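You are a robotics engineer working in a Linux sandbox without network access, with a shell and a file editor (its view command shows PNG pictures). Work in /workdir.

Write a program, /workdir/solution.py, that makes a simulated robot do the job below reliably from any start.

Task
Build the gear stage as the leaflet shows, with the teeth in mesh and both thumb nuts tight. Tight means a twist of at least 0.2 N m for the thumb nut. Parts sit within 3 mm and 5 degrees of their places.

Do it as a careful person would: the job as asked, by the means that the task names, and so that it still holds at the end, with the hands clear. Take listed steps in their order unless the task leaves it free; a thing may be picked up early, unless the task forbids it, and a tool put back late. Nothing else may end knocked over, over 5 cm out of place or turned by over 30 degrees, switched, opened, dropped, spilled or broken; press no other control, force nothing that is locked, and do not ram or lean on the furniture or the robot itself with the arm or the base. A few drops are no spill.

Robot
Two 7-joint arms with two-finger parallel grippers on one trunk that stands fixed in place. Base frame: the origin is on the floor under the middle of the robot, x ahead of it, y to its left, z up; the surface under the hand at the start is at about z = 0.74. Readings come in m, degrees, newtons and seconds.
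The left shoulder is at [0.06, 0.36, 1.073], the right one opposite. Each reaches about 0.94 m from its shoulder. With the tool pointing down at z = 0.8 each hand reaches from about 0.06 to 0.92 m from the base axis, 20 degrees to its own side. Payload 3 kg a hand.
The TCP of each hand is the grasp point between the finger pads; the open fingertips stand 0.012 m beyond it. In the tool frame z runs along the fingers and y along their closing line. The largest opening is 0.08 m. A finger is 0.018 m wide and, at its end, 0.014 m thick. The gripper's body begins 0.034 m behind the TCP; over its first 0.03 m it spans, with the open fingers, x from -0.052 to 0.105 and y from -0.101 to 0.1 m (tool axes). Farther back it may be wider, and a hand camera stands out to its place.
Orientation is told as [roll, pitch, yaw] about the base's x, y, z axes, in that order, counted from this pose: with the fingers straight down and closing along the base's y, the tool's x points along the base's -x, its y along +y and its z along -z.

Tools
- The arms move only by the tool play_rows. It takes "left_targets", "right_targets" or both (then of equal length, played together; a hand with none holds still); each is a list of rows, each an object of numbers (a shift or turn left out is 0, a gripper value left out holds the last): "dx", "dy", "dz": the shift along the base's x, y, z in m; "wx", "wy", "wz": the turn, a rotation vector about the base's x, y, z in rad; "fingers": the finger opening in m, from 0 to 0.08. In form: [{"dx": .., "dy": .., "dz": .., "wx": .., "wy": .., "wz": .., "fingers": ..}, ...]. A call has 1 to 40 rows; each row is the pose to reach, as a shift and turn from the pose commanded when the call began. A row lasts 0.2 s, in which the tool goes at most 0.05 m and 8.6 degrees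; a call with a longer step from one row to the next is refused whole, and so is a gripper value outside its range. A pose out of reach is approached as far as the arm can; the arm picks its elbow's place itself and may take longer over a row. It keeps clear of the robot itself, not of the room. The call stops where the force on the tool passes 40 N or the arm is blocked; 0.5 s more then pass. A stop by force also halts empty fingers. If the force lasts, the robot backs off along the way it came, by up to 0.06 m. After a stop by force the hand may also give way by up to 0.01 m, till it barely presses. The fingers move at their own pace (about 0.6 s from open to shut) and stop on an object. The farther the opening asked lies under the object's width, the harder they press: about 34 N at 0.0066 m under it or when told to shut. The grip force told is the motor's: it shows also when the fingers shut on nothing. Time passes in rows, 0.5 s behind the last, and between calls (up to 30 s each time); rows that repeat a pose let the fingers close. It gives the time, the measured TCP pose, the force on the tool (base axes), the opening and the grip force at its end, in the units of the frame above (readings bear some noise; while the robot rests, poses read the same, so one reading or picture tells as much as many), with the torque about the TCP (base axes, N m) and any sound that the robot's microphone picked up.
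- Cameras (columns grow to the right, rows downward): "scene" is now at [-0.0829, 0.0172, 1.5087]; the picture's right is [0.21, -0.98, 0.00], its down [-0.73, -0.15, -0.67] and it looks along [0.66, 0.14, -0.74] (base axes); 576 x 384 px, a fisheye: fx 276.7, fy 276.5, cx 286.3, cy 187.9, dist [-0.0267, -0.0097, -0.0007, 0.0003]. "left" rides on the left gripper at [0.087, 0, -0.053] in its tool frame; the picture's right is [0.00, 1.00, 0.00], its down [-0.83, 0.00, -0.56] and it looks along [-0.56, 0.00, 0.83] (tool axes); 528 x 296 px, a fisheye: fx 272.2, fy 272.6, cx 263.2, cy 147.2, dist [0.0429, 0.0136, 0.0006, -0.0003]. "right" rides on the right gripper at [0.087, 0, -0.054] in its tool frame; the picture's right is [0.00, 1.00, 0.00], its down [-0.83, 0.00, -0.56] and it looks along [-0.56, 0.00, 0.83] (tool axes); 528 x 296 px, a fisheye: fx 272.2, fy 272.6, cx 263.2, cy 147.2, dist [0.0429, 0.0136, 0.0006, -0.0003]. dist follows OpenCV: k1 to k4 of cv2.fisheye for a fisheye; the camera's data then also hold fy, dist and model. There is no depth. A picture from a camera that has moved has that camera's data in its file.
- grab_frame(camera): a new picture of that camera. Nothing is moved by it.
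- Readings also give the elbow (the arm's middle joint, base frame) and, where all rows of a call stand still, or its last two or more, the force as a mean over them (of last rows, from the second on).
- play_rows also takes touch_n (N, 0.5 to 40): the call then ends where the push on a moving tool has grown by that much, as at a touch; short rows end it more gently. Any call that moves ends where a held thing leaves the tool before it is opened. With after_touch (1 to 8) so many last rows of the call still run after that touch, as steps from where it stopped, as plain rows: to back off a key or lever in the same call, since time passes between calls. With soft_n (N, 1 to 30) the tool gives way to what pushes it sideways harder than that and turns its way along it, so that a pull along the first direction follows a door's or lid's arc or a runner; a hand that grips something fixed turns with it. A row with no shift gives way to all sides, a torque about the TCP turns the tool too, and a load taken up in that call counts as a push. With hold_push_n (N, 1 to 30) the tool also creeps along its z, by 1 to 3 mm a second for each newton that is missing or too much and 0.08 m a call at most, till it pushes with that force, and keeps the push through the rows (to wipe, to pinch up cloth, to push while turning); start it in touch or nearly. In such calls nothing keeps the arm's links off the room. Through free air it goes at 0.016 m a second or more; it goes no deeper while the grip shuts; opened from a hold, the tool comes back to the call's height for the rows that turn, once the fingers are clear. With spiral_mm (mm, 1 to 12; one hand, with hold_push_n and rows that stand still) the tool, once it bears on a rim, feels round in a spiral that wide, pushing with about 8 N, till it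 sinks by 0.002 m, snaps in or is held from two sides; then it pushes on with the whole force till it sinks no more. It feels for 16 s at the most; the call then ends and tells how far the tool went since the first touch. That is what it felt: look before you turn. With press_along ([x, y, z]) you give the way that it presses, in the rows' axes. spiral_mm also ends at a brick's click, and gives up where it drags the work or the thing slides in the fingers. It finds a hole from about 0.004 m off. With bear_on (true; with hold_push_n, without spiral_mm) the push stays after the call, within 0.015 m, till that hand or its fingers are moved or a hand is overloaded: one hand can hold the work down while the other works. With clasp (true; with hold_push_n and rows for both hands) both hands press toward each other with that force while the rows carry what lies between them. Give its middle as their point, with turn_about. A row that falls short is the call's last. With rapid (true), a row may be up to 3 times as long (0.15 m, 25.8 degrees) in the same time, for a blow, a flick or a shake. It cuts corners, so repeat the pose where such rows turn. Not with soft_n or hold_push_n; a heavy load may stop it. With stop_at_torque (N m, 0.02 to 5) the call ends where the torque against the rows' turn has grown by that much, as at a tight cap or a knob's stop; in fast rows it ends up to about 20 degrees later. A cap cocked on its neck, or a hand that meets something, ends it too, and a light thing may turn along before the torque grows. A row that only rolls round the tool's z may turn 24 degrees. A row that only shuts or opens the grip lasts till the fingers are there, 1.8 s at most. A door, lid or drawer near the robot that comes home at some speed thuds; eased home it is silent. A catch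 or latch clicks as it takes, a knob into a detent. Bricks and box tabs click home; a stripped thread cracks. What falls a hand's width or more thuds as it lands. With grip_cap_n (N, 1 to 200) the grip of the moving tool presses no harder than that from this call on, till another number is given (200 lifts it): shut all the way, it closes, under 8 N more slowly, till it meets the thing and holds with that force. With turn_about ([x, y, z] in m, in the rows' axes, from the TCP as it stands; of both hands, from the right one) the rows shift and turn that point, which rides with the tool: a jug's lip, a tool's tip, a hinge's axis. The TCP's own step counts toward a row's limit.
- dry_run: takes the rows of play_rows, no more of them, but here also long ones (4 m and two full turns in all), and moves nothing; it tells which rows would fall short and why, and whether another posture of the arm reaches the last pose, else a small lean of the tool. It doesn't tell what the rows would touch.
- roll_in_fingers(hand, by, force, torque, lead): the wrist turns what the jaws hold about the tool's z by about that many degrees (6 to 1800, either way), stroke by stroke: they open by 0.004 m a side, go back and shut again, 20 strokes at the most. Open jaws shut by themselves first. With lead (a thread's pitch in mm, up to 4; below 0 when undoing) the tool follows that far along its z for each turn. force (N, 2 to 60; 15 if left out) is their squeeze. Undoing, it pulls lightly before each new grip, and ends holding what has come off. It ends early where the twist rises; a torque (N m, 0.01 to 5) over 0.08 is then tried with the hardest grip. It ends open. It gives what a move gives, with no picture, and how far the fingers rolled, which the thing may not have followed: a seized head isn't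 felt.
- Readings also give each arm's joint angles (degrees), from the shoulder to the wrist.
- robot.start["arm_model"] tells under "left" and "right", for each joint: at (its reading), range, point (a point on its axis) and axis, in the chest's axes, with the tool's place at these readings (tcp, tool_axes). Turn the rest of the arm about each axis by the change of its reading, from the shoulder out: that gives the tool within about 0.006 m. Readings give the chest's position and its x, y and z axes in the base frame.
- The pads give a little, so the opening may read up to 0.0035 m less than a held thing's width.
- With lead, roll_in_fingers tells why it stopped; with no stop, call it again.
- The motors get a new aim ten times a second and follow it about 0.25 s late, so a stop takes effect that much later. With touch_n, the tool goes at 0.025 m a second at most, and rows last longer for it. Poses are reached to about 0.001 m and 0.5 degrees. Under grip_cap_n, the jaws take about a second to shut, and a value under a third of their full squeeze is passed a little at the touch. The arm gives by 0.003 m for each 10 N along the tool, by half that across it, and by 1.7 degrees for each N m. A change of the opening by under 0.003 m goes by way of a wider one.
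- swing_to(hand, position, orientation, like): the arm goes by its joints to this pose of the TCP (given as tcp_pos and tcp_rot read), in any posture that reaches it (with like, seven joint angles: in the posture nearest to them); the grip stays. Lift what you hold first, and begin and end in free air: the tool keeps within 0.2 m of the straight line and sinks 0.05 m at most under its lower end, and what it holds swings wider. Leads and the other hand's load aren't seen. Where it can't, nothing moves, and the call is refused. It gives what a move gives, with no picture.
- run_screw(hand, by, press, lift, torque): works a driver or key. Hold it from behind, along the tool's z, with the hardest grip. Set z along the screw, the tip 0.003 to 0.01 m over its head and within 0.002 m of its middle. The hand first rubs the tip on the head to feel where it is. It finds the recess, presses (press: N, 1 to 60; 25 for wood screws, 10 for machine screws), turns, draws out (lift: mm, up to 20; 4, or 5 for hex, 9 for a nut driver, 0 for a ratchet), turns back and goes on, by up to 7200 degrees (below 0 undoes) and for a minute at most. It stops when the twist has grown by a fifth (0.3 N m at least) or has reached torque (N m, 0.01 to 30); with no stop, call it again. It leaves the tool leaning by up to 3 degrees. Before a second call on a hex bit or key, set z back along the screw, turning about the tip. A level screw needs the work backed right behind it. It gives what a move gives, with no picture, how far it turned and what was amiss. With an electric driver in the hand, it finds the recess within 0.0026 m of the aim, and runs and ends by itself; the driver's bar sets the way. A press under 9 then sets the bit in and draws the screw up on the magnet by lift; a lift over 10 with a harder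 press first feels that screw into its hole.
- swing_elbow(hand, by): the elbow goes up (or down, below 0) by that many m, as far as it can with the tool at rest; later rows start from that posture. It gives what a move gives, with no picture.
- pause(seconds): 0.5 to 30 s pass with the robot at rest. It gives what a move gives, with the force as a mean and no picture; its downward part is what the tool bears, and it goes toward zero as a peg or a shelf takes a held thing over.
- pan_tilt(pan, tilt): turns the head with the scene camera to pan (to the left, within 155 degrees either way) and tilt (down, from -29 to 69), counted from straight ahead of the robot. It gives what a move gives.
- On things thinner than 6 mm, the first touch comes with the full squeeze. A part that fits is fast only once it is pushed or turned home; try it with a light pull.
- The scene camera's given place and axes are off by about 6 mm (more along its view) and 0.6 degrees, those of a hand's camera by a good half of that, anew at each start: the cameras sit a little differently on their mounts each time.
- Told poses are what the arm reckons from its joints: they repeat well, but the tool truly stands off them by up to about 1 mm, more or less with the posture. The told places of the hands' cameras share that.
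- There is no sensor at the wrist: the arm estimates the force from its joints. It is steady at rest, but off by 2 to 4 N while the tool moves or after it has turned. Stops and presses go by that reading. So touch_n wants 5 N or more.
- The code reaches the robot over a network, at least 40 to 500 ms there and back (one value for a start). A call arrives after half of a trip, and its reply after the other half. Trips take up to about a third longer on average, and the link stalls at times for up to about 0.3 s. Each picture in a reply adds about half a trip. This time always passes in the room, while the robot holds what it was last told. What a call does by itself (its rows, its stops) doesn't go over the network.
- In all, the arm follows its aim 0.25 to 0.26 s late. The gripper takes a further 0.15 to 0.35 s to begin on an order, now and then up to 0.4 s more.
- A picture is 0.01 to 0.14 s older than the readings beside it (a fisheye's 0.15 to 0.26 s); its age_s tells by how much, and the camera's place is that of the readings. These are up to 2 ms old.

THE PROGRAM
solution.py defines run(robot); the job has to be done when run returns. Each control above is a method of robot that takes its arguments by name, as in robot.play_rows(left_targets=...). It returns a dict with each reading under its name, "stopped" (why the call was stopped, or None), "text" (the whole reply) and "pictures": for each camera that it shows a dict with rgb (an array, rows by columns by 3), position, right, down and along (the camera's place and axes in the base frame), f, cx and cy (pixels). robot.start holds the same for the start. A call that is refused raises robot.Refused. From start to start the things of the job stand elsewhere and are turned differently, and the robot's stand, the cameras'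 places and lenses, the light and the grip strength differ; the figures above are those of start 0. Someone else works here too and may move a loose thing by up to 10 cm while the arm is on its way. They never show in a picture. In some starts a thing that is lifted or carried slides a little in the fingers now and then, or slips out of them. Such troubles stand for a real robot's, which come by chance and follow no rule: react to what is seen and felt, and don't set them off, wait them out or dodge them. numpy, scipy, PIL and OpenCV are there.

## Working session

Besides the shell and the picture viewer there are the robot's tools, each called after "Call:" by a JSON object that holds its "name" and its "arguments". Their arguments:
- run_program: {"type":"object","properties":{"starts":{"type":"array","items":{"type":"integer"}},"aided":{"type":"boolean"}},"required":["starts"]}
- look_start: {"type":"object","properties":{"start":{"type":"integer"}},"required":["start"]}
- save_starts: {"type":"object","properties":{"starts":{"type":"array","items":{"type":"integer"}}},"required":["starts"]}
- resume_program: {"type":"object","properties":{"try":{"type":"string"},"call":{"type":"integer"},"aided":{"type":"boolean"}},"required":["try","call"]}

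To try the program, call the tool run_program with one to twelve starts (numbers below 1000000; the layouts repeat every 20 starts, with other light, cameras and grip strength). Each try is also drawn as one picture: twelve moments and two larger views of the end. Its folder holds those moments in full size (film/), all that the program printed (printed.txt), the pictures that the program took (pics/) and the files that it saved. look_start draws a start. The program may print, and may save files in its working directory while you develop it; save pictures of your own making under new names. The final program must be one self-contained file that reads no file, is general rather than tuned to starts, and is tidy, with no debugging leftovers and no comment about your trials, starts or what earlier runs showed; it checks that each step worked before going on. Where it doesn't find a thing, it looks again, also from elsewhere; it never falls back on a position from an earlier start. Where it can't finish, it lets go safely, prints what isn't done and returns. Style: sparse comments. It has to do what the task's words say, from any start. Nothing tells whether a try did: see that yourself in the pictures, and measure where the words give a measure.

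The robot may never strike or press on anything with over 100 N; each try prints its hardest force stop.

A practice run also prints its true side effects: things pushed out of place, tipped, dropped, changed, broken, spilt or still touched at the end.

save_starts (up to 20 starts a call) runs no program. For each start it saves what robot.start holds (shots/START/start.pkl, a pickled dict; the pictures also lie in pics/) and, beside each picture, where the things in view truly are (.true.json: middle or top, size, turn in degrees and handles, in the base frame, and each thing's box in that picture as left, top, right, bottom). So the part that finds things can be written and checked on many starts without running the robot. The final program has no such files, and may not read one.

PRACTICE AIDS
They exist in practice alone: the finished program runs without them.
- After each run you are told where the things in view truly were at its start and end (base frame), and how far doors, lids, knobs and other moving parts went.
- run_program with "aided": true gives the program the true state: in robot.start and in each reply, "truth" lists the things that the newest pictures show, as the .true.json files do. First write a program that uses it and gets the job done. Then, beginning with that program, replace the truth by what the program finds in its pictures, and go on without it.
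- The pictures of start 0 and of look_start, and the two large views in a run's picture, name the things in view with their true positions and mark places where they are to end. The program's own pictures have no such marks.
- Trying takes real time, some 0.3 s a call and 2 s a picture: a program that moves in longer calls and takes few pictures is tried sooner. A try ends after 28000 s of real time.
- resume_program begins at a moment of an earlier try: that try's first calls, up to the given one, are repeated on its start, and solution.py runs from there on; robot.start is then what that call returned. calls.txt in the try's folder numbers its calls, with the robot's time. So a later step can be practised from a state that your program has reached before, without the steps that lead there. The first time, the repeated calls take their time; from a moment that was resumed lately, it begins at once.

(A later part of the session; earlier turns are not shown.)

View /workdir/tmp/a.png

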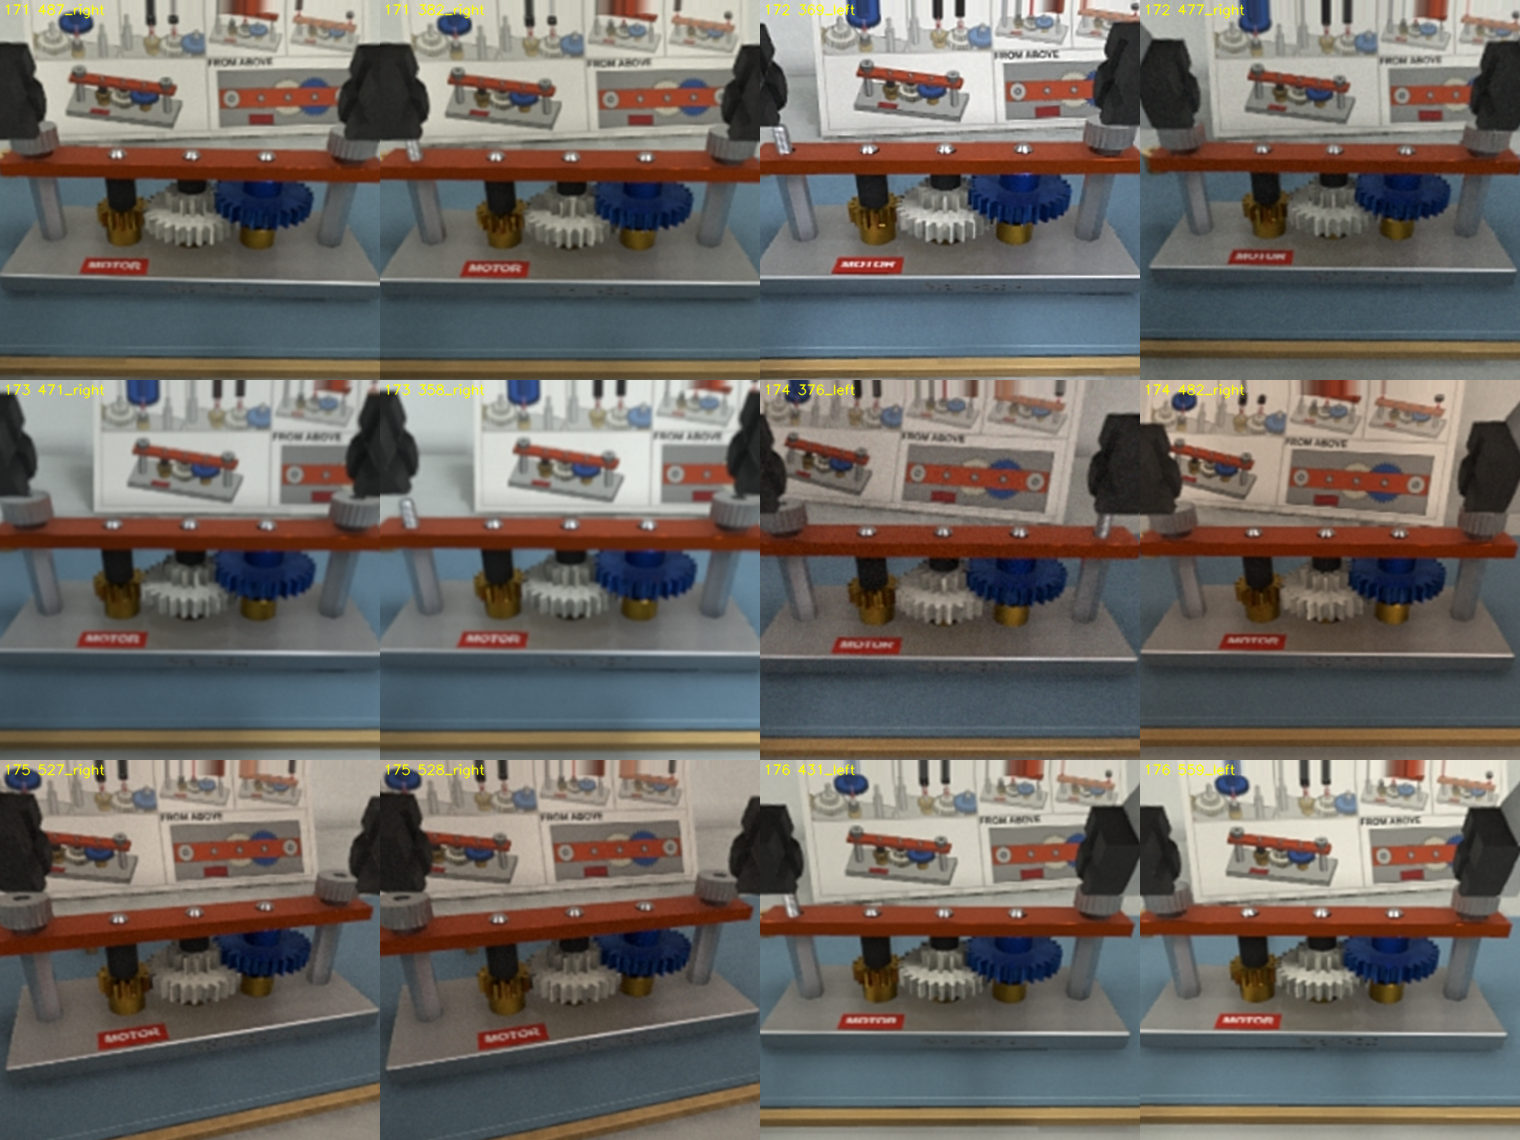

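```bash
cd /workdir && head -5 runs/055_start168/calls.txt | cut -c1-250
```

```text
1 2.5 s play_rows
2 4.8 s play_rows
3 4.9 s grab_frame
4 5.1 s grab_frame
5 10.4 s play_rows
```

```bash
cd /workdir && sed -n 1670,1972p solution.py
```

```text
                if part is None:
                    self.bench.refuted.append(hint)
                    if expected:
                        self.look_around(kind, hint.frame.pos)
                elif part.kind == kind:
                    return part
                checked.append(part)
        return None


class Builder(Finder):
    """Picks the parts up and puts them in their places."""

    def __init__(self, robot):
        super().__init__(robot)
        self.undone, self.picked = [kind for kind, seats in STEPS for _ in seats], None

    def give_up_on(self, part):
        self.hand.failed.append((part.frame.pos, self.hand.angles))
        raise Trouble(f"the {self.hand.side} hand cannot get at it where it lies")

    def reach_down(self, pose, opening):
        hand, (pos, angles) = self.hand, pose
        self.travel(pos + 0.07 * UP, angles, fingers=opening)
        self.check(hand.go(pos + 0.03 * UP, step=0.02), "the way down was not free")
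        if hand.feel(pos[2]):
            hand.rise(0.0007)
            if hand.pos[2] > pos[2] + 0.003:
                hand.failed.append(pose)
                raise Trouble("the fingers met something on their way down")

    def shove(self, part):
        """Pushes a part with the shut fingers to where the hand has room to grip it."""
        hand = self.hand
        pose, push = plan_shove(hand, self.bench, part) or self.give_up_on(part)
        self.reach_down(pose, 0.0)
        start, gap = hand.pos, 0.003 * unit(push)
        if not hand.go(start + gap + push, step=0.005, touch_n=12):
            hand.failed.append(pose)
        hand.go(hand.pos - gap)
        there = part.frame.nudged([*(hand.pos - start), 0, 0, 0])
        swept = np.linspace(part.frame.out(RIMS[part.kind]), there.out(RIMS[part.kind]), 20).reshape(-1, 3)
        for other in [other for other in self.bench.loose if clearance(swept, solids_of(other.kind, other.frame)) < 0] + [part]:
            self.forget(other)
        self.note([part._replace(frame=there)], 1)
        self.lift()

    def reach_for(self, part, grasp):
        self.reach_down(grasp.pose, grasp.opening)
        self.forget(part)

    def pick(self, part, grasp):
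        hand = self.hand
        self.reach_for(part, grasp)
        self.hold, self.picked = grasp.hold, part
        hand.grip(0.0)
        self.check_hold()
        step, _ = way_out(self.bench, self.hold, hand.tool)
        self.check(not step.any() or hand.go(hand.pos + step, step=0.005), "it is caught")

    def reckon(self, view):
        """Updates the hold by a view of the fingers."""
        score, frame = fit_held(self.hold.kind, view, self.hold.frame)
        if score > 0.1:
            self.hold = self.hold._replace(frame=frame)

    def follow_plate(self, view):
        held = solids_of(self.hold.kind, view.tool.times(self.hold.frame))
        views, plate = [view.without(self.bench.parts() + held)], self.bench.plate
        score, fit = fit_level(PLATE_OUTLINE, views, plate, 0.003)
        if score > 0.4 and score > borne_out(PLATE_OUTLINE, views, plate[None], 0)[0] + 0.2:
            self.shift_plate(fit)

    def insert(self, seat, mouth):
        """Lowers the held part till it stands at the seat; at the height of the mouth its hole or its foot must find its way."""
        hand, kind, first = self.hand, self.hold.kind, self.hold
        pose = plan_seating(hand, self.bench, first, self.bench.plate.times(seat))
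        if pose is None:
            raise Trouble("it cannot be put in as it is held")
        depth = mouth - (seat.pos[2] - HALVES[kind])
        self.travel(pose[0] + (depth + 0.022) * UP, pose[1])
        view = hand.look()
        self.reckon(view)
        if kind not in ("bar", "nut"):
            self.follow_plate(view)
        goal = self.bench.plate.times(seat)
        axes = tool_axes(pose[1]) @ first.frame.axes @ self.hold.frame.axes.T
        angles = hand.stances(Frame([pose[0]], [axes]))[0][0]
        pos, lowest = goal.pos - axes @ self.hold.frame.pos, (goal.pos - axes @ first.frame.pos)[2]
        self.check(hand.go(pos + (depth + 0.008) * UP, angles, step=0.01), "the way down was not free")
        shifts, force = list(PECKS), 8
        for _ in range(len(PECKS) + 8):
            hand.feel(min(lowest, pos[2]) - 0.003, force)
            self.check_hold()
            if hand.tool.out(self.hold.frame.pos)[2] > goal.pos[2] + 0.002:
                self.reckon(hand.look())
            short = hand.tool.out(self.hold.frame.pos)[2] - goal.pos[2]
            if short < 0.002:
                return
            if "gear" in kind and short < 0.013:
                # Tooth stands on tooth: turn a little, and ease away from the other gear, since the pins have play.
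                clear, apart = hand.pos + 0.0025 * UP, pos - 0.0015 * goal.axes[:, 1]
                hand.go(clear + (apart - clear) * (0.3, 0.3, 0), hand.angles + (0, 0, 2.2), via=[(clear, None)])
                force = 8
            elif shifts:
                clear = hand.pos + max(depth + 0.002 - short, 0.002) * UP
                hand.go(np.append(pos[:2] + shifts.pop(0), clear[2]), via=[(clear, None)], step=0.01)
                force = 13
            else:
                break
        raise Trouble(f"it stops {short * 1000:.0f} mm above its place")

    def lay_down(self):
        """Sets the held part down where it can be gripped anew from above."""
        hand, hold, bench = self.hand, self.hold, self.bench
        if hold.kind == "pin" and hold.plain:
            for frame in map(bench.board.times, HOLDER_SEATS):
                if clearance(frame.pos[None], bench.parts()) > 0.01 and plan_seating(hand, bench, hold, frame):
                    self.insert(bench.plate.inverse().times(frame), HOLDER_TOP)
                    return self.leave(frame.pos)
        on_side, on_foot = (laying(hold, side)[1] for side in (True, False))
        pose = plan_laying(hand, bench, hold, on_side < (30 if hold.kind == "pin" else on_foot - 20), self.hands)
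        if pose is None:
            raise Stuck(f"there is no room to set the {hold.kind} down")
        self.travel(pose[0] + 0.06 * UP, pose[1])
        self.check(hand.go(pose[0] + 0.016 * UP, step=0.02), "the way down was not free")
        hand.feel(pose[0][2] - 0.003, force=6)
        return self.leave(hand.tool.out(hold.frame.pos))

    def leave(self, pos):
        part = Part(self.hold.kind, Frame(pos), 1.0)
        self.let_go()
        self.note([part], 1)
        return part

    def uncover(self, kind):
        """Takes the bar off its rests and sets it aside, to get at a part that may lie under it."""
        seats = dict(STEPS)["bar"]
        bar = self.bench.roof() and self.find("bar", seats)
        if not bar:
            raise Stuck(f"no {kind} was found in the open")
        grasp = choose_grasp(self.hand, self.bench, bar)
        if grasp is None:
            return self.shove(bar)
        self.pick(bar, grasp)
        self.bench.refuted.append(bar)
        self.lay_down()
        self.lift()
        self.find("bar", seats)

    def turn_nut(self, degrees, pos, pace):
        """Grips the nut, turns it clockwise and lets go; returns the twist that the letting go relieved."""
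        hand, width = self.hand, GRIPS["nut"][1]
        hand.grip(0.0, grip_cap_n=NUT_GRIP)
        gripped = hand.grips(width)
        turned = gripped and hand.go(pos, hand.angles - (0, 0, degrees), degrees=pace)
        wound = hand.read("ft_torque")[2]
        hand.grip(width + 0.011)
        if not gripped:
            raise Trouble("it is not between the fingers")
        return (wound - hand.read("ft_torque")[2]) * turned

    def screw(self, seat, height):
        """Runs the nut between the open fingers down from that height, till they slip on it, and measures its twist."""
        hand, sink, twist = self.hand, THREAD_PITCH * STROKE / 360, 0.0
        low = np.append(hand.pos[:2], TABLE_Z + seat.pos[2] + GRIPS["nut"][0])
        start = (0, 0, hand.easy_yaw(low) + STROKE / 2)
        for _ in range(4):
            self.check(hand.go(low + height * UP, start), "the turn was stopped")
            for level in np.arange(height, -0.001, -sink):
                self.check(hand.go(angles=start, degrees=22), "the turn was stopped")
                self.turn_nut(STROKE, low + max(level - sink, 0) * UP, 22)
            # The fingers bear the most twist on a flat of the knurl, so short turns try every phase.
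            for _ in range(14):
                twist = max(twist, self.turn_nut(2.3, low, 1.2))
                if twist > TIGHT + 0.02:
                    print(f"A nut is tight, at {twist:.2f} N m.")
                    return
            height = 0.001
        if twist < TIGHT / 2:
            raise Trouble("it does not get tight")
        if twist < TIGHT:
            print(f"Not sure that a nut is tight: the fingers slip on it at {twist:.2f} N m.")

    def seated(self, part):
        """Whether a look, or more from other sides, shows the part where it was left."""
        views = [self.hand.look()]
        while True:
            score, frame = fit_standing(part.kind, views, part.frame)
            off = frame.pos - part.frame.pos
            if score > least_score(part.kind) and np.hypot(*off[:2]) < 0.0025 and -0.004 < off[2] < 0.0025:
                return True
            if len(views) == 3:
                return False
            views.append(self.look_at(part.frame.pos, NEAR_LOOKS, views, but=part))

    def attempt(self, kind, seats):
        """Fetches a part and brings it nearer to its place; returns the seat if it is now there."""
        part = self.find(kind, seats)
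        if part is None:
            return self.uncover(kind)
        seat, height = self.nearest_seat(seats, part), THREAD * (kind == "nut")
        off, lean = self.bench.plate.into(part.frame.pos) - seat.pos, lean_of(part.frame.axis)
        if lean > 1 or np.hypot(*off[:2]) > 0.006 or off[2] > height + 0.002:
            self.tried.append(part)
            grasp = choose_grasp(self.hand, self.bench, part)
            if grasp is None:
                covered = clearance(part.frame.out(RIMS[kind]) + 0.01 * UP, self.bench.roof(part)) < 0
                return self.uncover(kind) if covered else self.shove(part)
            self.pick(part, grasp)
            if not fit_to_insert(self.hold, lean):
                self.lay_down()
                return self.lift()
            mouth = BUSH_TOP if kind == "pin" else STUD_TOP if kind in ("bar", "nut") else PIN_TOP
            self.insert(seat.nudged([0, 0, height, 0, 0, 0]), mouth)
            part = self.leave(self.bench.plate.out(seat.pos))
        elif kind == "nut":
            self.reach_for(part, choose_grasp(self.hand, self.bench, part) or self.give_up_on(part))
            part, height = Part(kind, self.bench.plate.times(seat), 1.0), max(off[2], 0)
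            self.note([part], 1)
        if kind == "nut":
            self.screw(seat, height)
        self.lift()
        if kind == "nut":
            # The twist can shift the plate.
            self.find_plate()
            self.forget(part)
            part = part._replace(frame=self.bench.plate.times(seat))
            self.note([part], 1)
        if not self.seated(part):
            raise Trouble("it is not seen in its place")
        self.forget(part)
        return seat

    def recover(self):
        """Leaves the hand empty and clear, and looks for what may have moved."""
        lost, place = None if self.holding() else self.hold, self.hand.pos
        if lost:
            self.let_go()
        self.lift()
        if self.hold:
            self.lay_down()
            self.lift()
        if lost and np.linalg.norm((place - self.picked.frame.pos)[:2]) < 0.03:
            if self.tries(self.picked) > 1:
                self.hand.failed.append((self.picked.frame.pos, self.hand.angles))
            return self.note([self.picked], 1)
        if lost:
            self.look_around(lost.kind, place)
        self.find_plate()

    def install(self, kind, seats):
        upset = False
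        for _ in range(12):
            try:
                if upset:
                    self.recover()
                upset, seat = False, self.attempt(kind, seats)
                if seat:
                    return seat
            except (Trouble, self.robot.Refused) as trouble:
                print(f"{kind}: {trouble}")
                upset = True
        raise Stuck(f"the {kind} would not go in its place")

    def build(self):
        self.take_stock()
        for kind, seats in STEPS:
            free = list(seats)
            while free:
                seat = self.install(kind, free)
                free.remove(seat)
                self.bench.built.append((kind, seat))
                self.undone.remove(kind)
            for part in [part for part in self.hints if not set(family(part.kind)) & set(self.undone)]:
                self.forget(part)

    def finish(self):
        """Sets down what is still held and takes the hands clear."""
        def set_down():
            if self.holding():
                self.lift()
                self.lay_down()

        def open_fingers():
            if self.hold:
                self.let_go()

        for step in (set_down, open_fingers, self.lift, self.park) if self.bench and self.hand else ():
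            try:
                step()
            except Exception as problem:
                print(problem)


def run(robot):
    builder = Builder(robot)
    try:
        builder.build()
        print("The gear stage is built.")
    except Exception as problem:
        print(f"Stopped: {problem}. Not in place: {', '.join(builder.undone)}.")
    builder.finish()
```

Call:
{"name": "run_program", "arguments": {"starts": [177,178,179,180]}}

```text
start 177: the program ran to its end; ended at 815 s after 429 calls; force stops 0; side effects: none; picture: runs/057_start177/film.png
truly, at the start (base frame, m): axle pin middle [0.59, 0.19, 0.778], turned -90.0 degrees; axle pin middle [0.59, 0.24, 0.778], turned -90.0 degrees; axle pin middle [0.59, 0.29, 0.778], turned -90.0 degrees; brass pinion middle [0.573, 0.387, 0.745], turned 37.0 degrees; double gear middle [0.506, 0.276, 0.759], turned 60.0 degrees; output gear middle [0.615, -0.288, 0.759], turned 85.0 degrees; short spacer middle [0.326, -0.125, 0.745], turned -105.0 degrees; short spacer middle [0.631, 0.148, 0.754], turned -85.0 degrees; long spacer middle [0.659, 0.312, 0.751], turned -147.0 degrees; bridge bar middle [0.585, 0.02, 0.765], turned -90.0 degrees; thumb nut middle [0.466, -0.191, 0.757], turned -36.0 degrees; thumb nut middle [0.539, -0.06, 0.757], turned -65.0 degrees; gear stage leaflet middle [0.819, -0.068, 0.873], turned -103.0 degrees; gear plate middle [0.455, 0.02, 0.79], turned -90.0 degrees; gear kit board middle [0.505, 0.02, 0.754], turned -90.0 degrees
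truly, at the end (base frame, m): axle pin middle [0.455, 0.062, 0.792], turned -106.0 degrees; axle pin middle [0.455, 0.02, 0.792], turned -120.0 degrees; axle pin middle [0.455, -0.022, 0.792], turned -90.0 degrees; brass pinion middle [0.455, 0.062, 0.782], turned 25.0 degrees; double gear middle [0.455, 0.02, 0.787], turned 44.0 degrees; output gear middle [0.455, -0.022, 0.798], turned 88.0 degrees; short spacer middle [0.455, 0.02, 0.803], turned -99.0 degrees; long spacer middle [0.455, 0.062, 0.798], turned 168.0 degrees; bridge bar middle [0.455, 0.019, 0.814], turned -90.0 degrees; thumb nut middle [0.455, 0.108, 0.826], turned -56.0 degrees; thumb nut middle [0.455, -0.068, 0.826], turned -83.0 degrees
A nut is tight, at 0.31 N m.
A nut is tight, at 0.23 N m.
The gear stage is built.

start 178: the program ran to its end; ended at 861 s after 497 calls; force stops 0; side effects: none; picture: runs/057_start178/film.png
truly, at the start (base frame, m): axle pin middle [0.64, 0.19, 0.778], turned -90.0 degrees; axle pin middle [0.64, 0.24, 0.778], turned -90.0 degrees; axle pin middle [0.64, 0.29, 0.778], turned -90.0 degrees; brass pinion middle [0.671, 0.095, 0.754], turned 127.0 degrees; double gear middle [0.411, 0.298, 0.759], turned 47.0 degrees; output gear middle [0.477, -0.267, 0.759], turned -117.0 degrees; short spacer middle [0.387, -0.15, 0.745], turned 59.0 degrees; short spacer middle [0.404, 0.021, 0.745], turned 70.0 degrees; long spacer middle [0.437, 0.13, 0.76], turned 146.0 degrees; bridge bar middle [0.635, 0.02, 0.765], turned -90.0 degrees; thumb nut middle [0.582, 0.122, 0.757], turned 8.0 degrees; thumb nut middle [0.64, -0.245, 0.757], turned -158.0 degrees; gear stage leaflet middle [0.85, -0.089, 0.873], turned -91.0 degrees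; gear kit board middle [0.555, 0.02, 0.754], turned -90.0 degrees; gear plate middle [0.505, 0.02, 0.79], turned -90.0 degrees
truly, at the end (base frame, m): axle pin middle [0.503, 0.063, 0.792], turned -106.0 degrees; axle pin middle [0.503, 0.02, 0.792], turned -120.0 degrees; axle pin middle [0.503, -0.022, 0.792], turned -90.0 degrees; brass pinion middle [0.503, 0.063, 0.782], turned 47.0 degrees; double gear middle [0.503, 0.02, 0.787], turned 48.0 degrees; output gear middle [0.503, -0.022, 0.798], turned -96.0 degrees; long spacer middle [0.503, 0.063, 0.798], turned 175.0 degrees; bridge bar middle [0.503, 0.021, 0.814], turned -91.0 degrees; thumb nut middle [0.504, 0.108, 0.826], turned -15.0 degrees; thumb nut middle [0.502, -0.068, 0.826], turned 179.0 degrees
double gear: the way was not free (out of reach)
A nut is tight, at 0.26 N m.
A nut is tight, at 0.34 N m.
The gear stage is built.

start 179: the program ran to its end; ended at 877 s after 471 calls; force stops 0; side effects: none; picture: runs/057_start179/film.png
truly, at the start (base frame, m): axle pin middle [0.69, 0.04, 0.778], turned -90.0 degrees; axle pin middle [0.69, 0.09, 0.778], turned -90.0 degrees; axle pin middle [0.69, 0.14, 0.778], turned -90.0 degrees; brass pinion middle [0.476, -0.039, 0.754], turned -89.0 degrees; double gear middle [0.539, 0.198, 0.758], turned 37.0 degrees; output gear middle [0.652, -0.443, 0.759], turned 3.0 degrees; short spacer middle [0.765, -0.346, 0.745], turned -104.0 degrees; short spacer middle [0.657, -0.367, 0.754], turned -85.0 degrees; long spacer middle [0.468, 0.106, 0.76], turned -141.0 degrees; bridge bar middle [0.685, -0.13, 0.765], turned -90.0 degrees; thumb nut middle [0.633, -0.262, 0.757], turned 132.0 degrees; thumb nut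 middle [0.432, -0.251, 0.748], turned 178.0 degrees; gear plate middle [0.555, -0.13, 0.79], turned -90.0 degrees; gear kit board middle [0.605, -0.13, 0.754], turned -90.0 degrees
truly, at the end (base frame, m): axle pin middle [0.554, -0.088, 0.792], turned -111.0 degrees; axle pin middle [0.554, -0.13, 0.792], turned -90.0 degrees; axle pin middle [0.553, -0.172, 0.792], turned -87.0 degrees; brass pinion middle [0.554, -0.088, 0.782], turned -73.0 degrees; double gear middle [0.554, -0.13, 0.787], turned 67.0 degrees; output gear middle [0.553, -0.172, 0.798], turned 36.0 degrees; short spacer middle [0.554, -0.13, 0.803], turned -76.0 degrees; short spacer middle [0.554, -0.172, 0.782], turned -85.0 degrees; long spacer middle [0.554, -0.088, 0.798], turned -159.0 degrees; bridge bar middle [0.554, -0.129, 0.814], turned -91.0 degrees; thumb nut middle [0.554, -0.042, 0.826], turned 115.0 degrees; thumb nut middle [0.553, -0.218, 0.826], turned 159.0 degrees
pin: the pin is not in the fingers
pin: the pin is not in the fingers
A nut is tight, at 0.25 N m.
A nut is tight, at 0.25 N m.
The gear stage is built.

start 180: the program ran to its end; ended at 3055 s after 1698 calls; force stops 0; side effects: none; picture: runs/057_start180/film.png
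truly, at the start (base frame, m): axle pin middle [0.54, 0.14, 0.778], turned -90.0 degrees; axle pin middle [0.54, 0.19, 0.778], turned -90.0 degrees; axle pin middle [0.54, 0.24, 0.778], turned -90.0 degrees; brass pinion middle [0.351, 0.28, 0.754], turned 139.0 degrees; double gear middle [0.421, 0.201, 0.759], turned 89.0 degrees; output gear middle [0.307, -0.209, 0.758], turned -9.0 degrees; short spacer middle [0.282, -0.028, 0.745], turned 114.0 degrees; short spacer middle [0.613, -0.109, 0.745], turned -48.0 degrees; long spacer middle [0.506, 0.152, 0.76], turned -91.0 degrees; bridge bar middle [0.535, -0.03, 0.765], turned -90.0 degrees; thumb nut middle [0.545, -0.168, 0.757], turned 46.0 degrees; thumb nut middle [0.46, -0.336, 0.757], turned 81.0 degrees; gear stage leaflet middle [0.737, -0.019, 0.873], turned -90.0 degrees; gear kit board middle [0.455, -0.03, 0.754], turned -90.0 degrees; gear plate middle [0.405, -0.03, 0.79], turned -90.0 degrees
truly, at the end (base frame, m): axle pin middle [0.405, 0.012, 0.792], turned -90.0 degrees; axle pin middle [0.405, -0.03, 0.792], turned -120.0 degrees; axle pin middle [0.422, -0.033, 0.768], turned -23.0 degrees; brass pinion middle [0.351, 0.28, 0.754], turned 139.0 degrees; double gear middle [0.421, 0.201, 0.759], turned 89.0 degrees; output gear middle [0.307, -0.209, 0.758], turned -9.0 degrees; short spacer middle [0.282, -0.028, 0.745], turned 114.0 degrees; short spacer middle [0.613, -0.109, 0.745], turned -48.0 degrees; long spacer middle [0.506, 0.152, 0.76], turned -91.0 degrees; bridge bar middle [0.535, -0.03, 0.765], turned -90.0 degrees; thumb nut middle [0.545, -0.168, 0.757], turned 46.0 degrees; thumb nut middle [0.46, -0.336, 0.757], turned 81.0 degrees
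pin: the pin is not in the fingers
pin: the left hand cannot get at it where it lies
pin: the right hand cannot get at it where it lies
pin: the right hand cannot get at it where it lies
pin: the left hand cannot get at it where it lies
the way was not free (out of reach)
the way was not free (out of reach)
the way was not free (out of reach)
pin: no look at [0.32 0.15 0.78]
pin: the left hand cannot get at it where it lies
pin: the right hand cannot get at it where it lies
pin: the left hand cannot get at it where it lies
pin: the right hand cannot get at it where it lies
pin: the left hand cannot get at it where it lies
the way was not free (out of reach)
pin: the right hand cannot get at it where it lies
Stopped: the pin would not go in its place. Not in place: pin, pinion, short spacer, double gear, output gear, long spacer, short spacer, bar, nut, nut.
```

Call:
{"name": "run_program", "arguments": {"starts": [181,182,184,185]}}

```text
start 181: the program ran to its end; ended at 777 s after 466 calls; force stops 0; side effects: none; picture: runs/058_start181/film.png
truly, at the start (base frame, m): axle pin middle [0.54, 0.09, 0.778], turned -90.0 degrees; axle pin middle [0.54, 0.14, 0.778], turned -90.0 degrees; axle pin middle [0.54, 0.19, 0.778], turned -90.0 degrees; brass pinion middle [0.581, -0.124, 0.754], turned 164.0 degrees; double gear middle [0.528, 0.335, 0.75], turned 57.0 degrees; output gear middle [0.311, -0.374, 0.759], turned 25.0 degrees; short spacer middle [0.644, -0.318, 0.745], turned -13.0 degrees; short spacer middle [0.543, 0.055, 0.754], turned 39.0 degrees; long spacer middle [0.446, 0.083, 0.76], turned -54.0 degrees; bridge bar middle [0.535, -0.08, 0.765], turned -90.0 degrees; thumb nut middle [0.54, -0.221, 0.757],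 turned -173.0 degrees; thumb nut middle [0.281, -0.128, 0.748], turned -47.0 degrees; gear plate middle [0.405, -0.08, 0.79], turned -90.0 degrees; gear kit board middle [0.455, -0.08, 0.754], turned -90.0 degrees; gear stage leaflet middle [0.739, -0.045, 0.873], turned -87.0 degrees
truly, at the end (base frame, m): axle pin middle [0.406, -0.037, 0.792], turned -91.0 degrees; axle pin middle [0.406, -0.08, 0.792], turned -121.0 degrees; axle pin middle [0.405, -0.122, 0.792], turned -90.0 degrees; brass pinion middle [0.406, -0.037, 0.782], turned 102.0 degrees; double gear middle [0.406, -0.08, 0.787], turned 72.0 degrees; output gear middle [0.405, -0.122, 0.798], turned 9.0 degrees; long spacer middle [0.406, -0.037, 0.798], turned -55.0 degrees; bridge bar middle [0.406, -0.079, 0.814], turned -90.0 degrees; thumb nut middle [0.406, 0.008, 0.826], turned 169.0 degrees; thumb nut middle [0.405, -0.168, 0.826], turned -66.0 degrees
output gear: the way was not free (out of reach)
A nut is tight, at 0.25 N m.
A nut is tight, at 0.29 N m.
The gear stage is built.

start 182: the program ran to its end; ended at 836 s after 503 calls; force stops 0; side effects: none; picture: runs/058_start182/film.png
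truly, at the start (base frame, m): axle pin middle [0.69, 0.19, 0.778], turned -90.0 degrees; axle pin middle [0.69, 0.24, 0.778], turned -90.0 degrees; axle pin middle [0.69, 0.29, 0.778], turned -90.0 degrees; brass pinion middle [0.748, -0.056, 0.753], turned -104.0 degrees; double gear middle [0.612, 0.286, 0.759], turned 33.0 degrees; output gear middle [0.482, -0.211, 0.759], turned -40.0 degrees; short spacer middle [0.62, -0.291, 0.754], turned 81.0 degrees; short spacer middle [0.468, -0.005, 0.754], turned -24.0 degrees; long spacer middle [0.735, 0.336, 0.76], turned -17.0 degrees; bridge bar middle [0.685, 0.02, 0.765], turned -90.0 degrees; thumb nut middle [0.741, -0.179, 0.757], turned 175.0 degrees; thumb nut middle [0.456, -0.093, 0.752], turned -95.0 degrees; gear plate middle [0.555, 0.02, 0.79], turned -90.0 degrees; gear kit board middle [0.605, 0.02, 0.754], turned -90.0 degrees; gear stage leaflet middle [0.913, 0.087, 0.873], turned -79.0 degrees
truly, at the end (base frame, m): axle pin middle [0.555, 0.063, 0.792], turned -106.0 degrees; axle pin middle [0.554, 0.021, 0.792], turned -121.0 degrees; axle pin middle [0.554, -0.021, 0.792], turned -82.0 degrees; brass pinion middle [0.555, 0.063, 0.782], turned -75.0 degrees; double gear middle [0.555, 0.021, 0.787], turned 3.0 degrees; output gear middle [0.554, -0.021, 0.798], turned -21.0 degrees; long spacer middle [0.556, 0.063, 0.798], turned -32.0 degrees; bridge bar middle [0.555, 0.022, 0.814], turned -91.0 degrees; thumb nut middle [0.556, 0.109, 0.826], turned 154.0 degrees; thumb nut middle [0.553, -0.067, 0.826], turned -118.0 degrees
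A nut is tight, at 0.37 N m.
A nut is tight, at 0.24 N m.
The gear stage is built.

start 184: the program ran to its end; ended at 768 s after 459 calls; force stops 0; side effects: none; picture: runs/058_start184/film.png
truly, at the start (base frame, m): axle pin middle [0.54, 0.09, 0.778], turned -90.0 degrees; axle pin middle [0.54, 0.14, 0.778], turned -90.0 degrees; axle pin middle [0.54, 0.19, 0.778], turned -90.0 degrees; brass pinion middle [0.432, -0.242, 0.754], turned -80.0 degrees; double gear middle [0.448, 0.251, 0.757], turned 164.0 degrees; output gear middle [0.48, -0.418, 0.756], turned -19.0 degrees; short spacer middle [0.285, -0.128, 0.745], turned 63.0 degrees; short spacer middle [0.492, -0.181, 0.754], turned 102.0 degrees; long spacer middle [0.627, 0.183, 0.751], turned 68.0 degrees; bridge bar middle [0.535, -0.08, 0.765], turned -90.0 degrees; thumb nut middle [0.327, -0.177, 0.757], turned -179.0 degrees; thumb nut middle [0.572, -0.22, 0.757], turned -7.0 degrees; gear stage leaflet middle [0.725, -0.202, 0.873], turned -88.0 degrees; gear plate middle [0.405, -0.08, 0.79], turned -90.0 degrees; gear kit board middle [0.455, -0.08, 0.754], turned -90.0 degrees
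truly, at the end (base frame, m): axle pin middle [0.406, -0.037, 0.792], turned -91.0 degrees; axle pin middle [0.405, -0.079, 0.792], turned -121.0 degrees; axle pin middle [0.404, -0.122, 0.792], turned -90.0 degrees; brass pinion middle [0.406, -0.037, 0.782], turned -95.0 degrees; double gear middle [0.405, -0.079, 0.787], turned -165.0 degrees; output gear middle [0.404, -0.122, 0.798], turned -30.0 degrees; long spacer middle [0.405, -0.037, 0.798], turned 52.0 degrees; bridge bar middle [0.404, -0.08, 0.814], turned -91.0 degrees; thumb nut middle [0.403, -0.167, 0.826], turned 158.0 degrees; thumb nut middle [0.406, 0.009, 0.826], turned -31.0 degrees
A nut is tight, at 0.29 N m.
A nut is tight, at 0.29 N m.
The gear stage is built.

start 185: the program ran to its end; ended at 733 s after 474 calls; force stops 0; side effects: none; picture: runs/058_start185/film.png
truly, at the start (base frame, m): axle pin middle [0.54, 0.19, 0.778], turned -90.0 degrees; axle pin middle [0.54, 0.24, 0.778], turned -90.0 degrees; axle pin middle [0.54, 0.29, 0.778], turned -90.0 degrees; brass pinion middle [0.691, 0.282, 0.745], turned 111.0 degrees; double gear middle [0.42, 0.305, 0.759], turned -116.0 degrees; output gear middle [0.577, -0.291, 0.759], turned -151.0 degrees; short spacer middle [0.482, -0.127, 0.754], turned -135.0 degrees; short spacer middle [0.489, 0.158, 0.754], turned 113.0 degrees; long spacer middle [0.33, 0.31, 0.76], turned -99.0 degrees; bridge bar middle [0.535, 0.02, 0.765], turned -90.0 degrees; thumb nut middle [0.322, -0.189, 0.757], turned 77.0 degrees; thumb nut middle [0.568, -0.138, 0.757], turned 126.0 degrees; gear stage leaflet middle [0.758, 0.013, 0.873], turned -78.0 degrees; gear kit board middle [0.455, 0.02, 0.754], turned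 -90.0 degrees; gear plate middle [0.405, 0.02, 0.79], turned -90.0 degrees
truly, at the end (base frame, m): axle pin middle [0.405, 0.063, 0.792], turned -76.0 degrees; axle pin middle [0.405, 0.02, 0.792], turned -53.0 degrees; axle pin middle [0.404, -0.022, 0.792], turned -86.0 degrees; brass pinion middle [0.405, 0.063, 0.782], turned 174.0 degrees; double gear middle [0.405, 0.02, 0.787], turned -94.0 degrees; output gear middle [0.404, -0.022, 0.798], turned -129.0 degrees; long spacer middle [0.405, 0.062, 0.798], turned -69.0 degrees; bridge bar middle [0.405, 0.021, 0.814], turned -90.0 degrees; thumb nut middle [0.404, -0.068, 0.826], turned 56.0 degrees; thumb nut middle [0.406, 0.108, 0.826], turned 113.0 degrees
A nut is tight, at 0.23 N m.
A nut is tight, at 0.35 N m.
The gear stage is built.
```

```bash
cd /workdir; ls runs/057_start180/pics | wc -l; ls runs/057_start180/pics | grep png | tr '\n' ' ' | cut -c1-900; cat tmp/picrun.py; grep -n "^def \|^class " solution.py | sed -n '1,200p' | cut -c1-140 | tail -60
```

```text
1112
000_left.png 000_right.png 000_scene.png 003_left.png 004_right.png 008_right.png 010_right.png 014_right.png 017_right.png 021_right.png 023_right.png 027_right.png 029_right.png 038_left.png 041_left.png 044_left.png 046_left.png 048_left.png 052_left.png 054_left.png 057_left.png 061_left.png 063_left.png 072_left.png 076_left.png 079_left.png 083_left.png 086_left.png 092_left.png 095_left.png 098_left.png 1002_left.png 1005_left.png 1008_left.png 1010_left.png 1014_left.png 1020_right.png 1023_right.png 1026_right.png 1030_right.png 1037_left.png 1040_left.png 1043_left.png 1045_left.png 1048_left.png 1051_left.png 1054_left.png 1057_left.png 1062_right.png 1065_right.png 1068_right.png 106_left.png 1071_right.png 1074_right.png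 1076_right.png 1082_left.png 1085_left.png 1087_left.png 1090_left.png 1094_left.png 1097_left.png 1099_left.png 1102_left.png 1105_left.png 1107_left.png 1
from dev import *
from PIL import Image
class PicRun:
    """Views of a run without the dev hook, from its pics folder."""
    def __init__(s,d):
        s.d='/workdir/runs/'+d+'/pics/'; s.names=sorted(os.path.basename(f)[:-4] for f in glob.glob(s.d+'*.png') if 'scene' not in f and not os.path.basename(f).startswith('000'))
        s.eyes={}
        for n in s.names[:2]: s.eyes[n.split('_')[1]]=Eye(s.pic(n))
    def pic(s,n):
        j=json.load(open(s.d+n+'.json')); j=j.get('camera',j) if isinstance(j.get('camera'),dict) else j
        p={k:(np.array(v) if isinstance(v,list) else v) for k,v in j.items()}; p['rgb']=np.array(Image.open(s.d+n+'.png').convert('RGB')); return p
    def view(s,n,opening=0.08):
        n=[m for m in s.names if int(m[:3])==n][0] if isinstance(n,int) else n
        p=s.pic(n); side=n.split('_')[1]; eye=s.eyes[side]
        axes=np.column_stack([p[k] for k in ('right','down','along')])@eye.told.axes.T
        v=View(p,eye,p['position']-axes@np.array(CAMERA_PLACE),opening); v.side,v.name=side,n; return v
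457:def leaflet_probes():
474:def sharpen(score, spread, blurs=(4, 1.5, 0), rounds=14, crowd=48):
483:def borne_out(outline, views, frames, blur, mounts=None):
488:def fit_level(outline, views, frame, spread):
494:def locate(outline, probes, views, middle, half):
511:def calibrate(views, kit):
524:def teeth(radius, count):
530:def outline_of(kind):
554:def core_of(kind):
564:def rim_of(kind):
581:def tinge(kind, views, frames):
586:def likeness(kind, views, frames, blur):
596:def band(view, frames, blur, along, across):
606:def loose_likeness(kind, views, frames, blur):
623:class Relief:
658:def postures(kind):
671:def moved(frame, p):
676:def polish(kind, score, shift, tip):
689:def refine(kind, views, frame, relief):
705:def showing(views, points):
709:def search(kind, views, relief, spots, most=6):
745:def fit_standing(kind, views, frame):
757:def best_polish(kind, score, starts, shift, tip):
762:def fit_held(kind, view, held):
779:def levelled(frame):
785:def rested(kind, frame, relief):
799:class Trouble(Exception):
803:class Stuck(Exception):
807:class Hand:
949:def between(a, b, step, degrees):
970:class Bench:
1007:def choose(costs, room, enough, least, patience=400):
1020:def route(hand, bench, goal, skin):
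1055:def viewpoint(hand, bench, point, looks, taken=(), but=None, heading=None):
1077:def plain_holds(kind):
1087:def leaning_holds(kind, on_side, most_lean=20, most_drop=0.0015):
1104:def pin_holds(leans, places):
1116:def end_holds(kind):
1123:def laying(hold, on_side):
1132:def spun(kind, frame):
1137:def hand_room(tool, width, gap, solids, ground):
1149:def hand_skin(width, gap):
1153:def plan_grasp(hand, bench, part, holds, costs, margin=LEAFLET_MARGIN):
1184:def plan_seating(hand, bench, hold, seat):
1195:def plan_laying(hand, bench, hold, on_side, hands):
1227:def ranked_holds(kind, lean):
1241:def choose_grasp(hand, bench, part):
1252:def shoves(bench, relief, part):
1269:def pushing_pose(hand, bench, relief, hindmost, steps):
1294:def plan_shove(hand, bench, part):
1311:def way_out(bench, hold, tool, part=None):
1332:def seat_of(kind, xy, foot):
1350:def family(kind):
1354:def same_thing(one, other):
1362:def fit_to_insert(hold, lean):
1369:def least_score(kind):
1374:class Crew:
1487:class Finder(Crew):
1680:class Builder(Finder):
1965:def run(robot):
```

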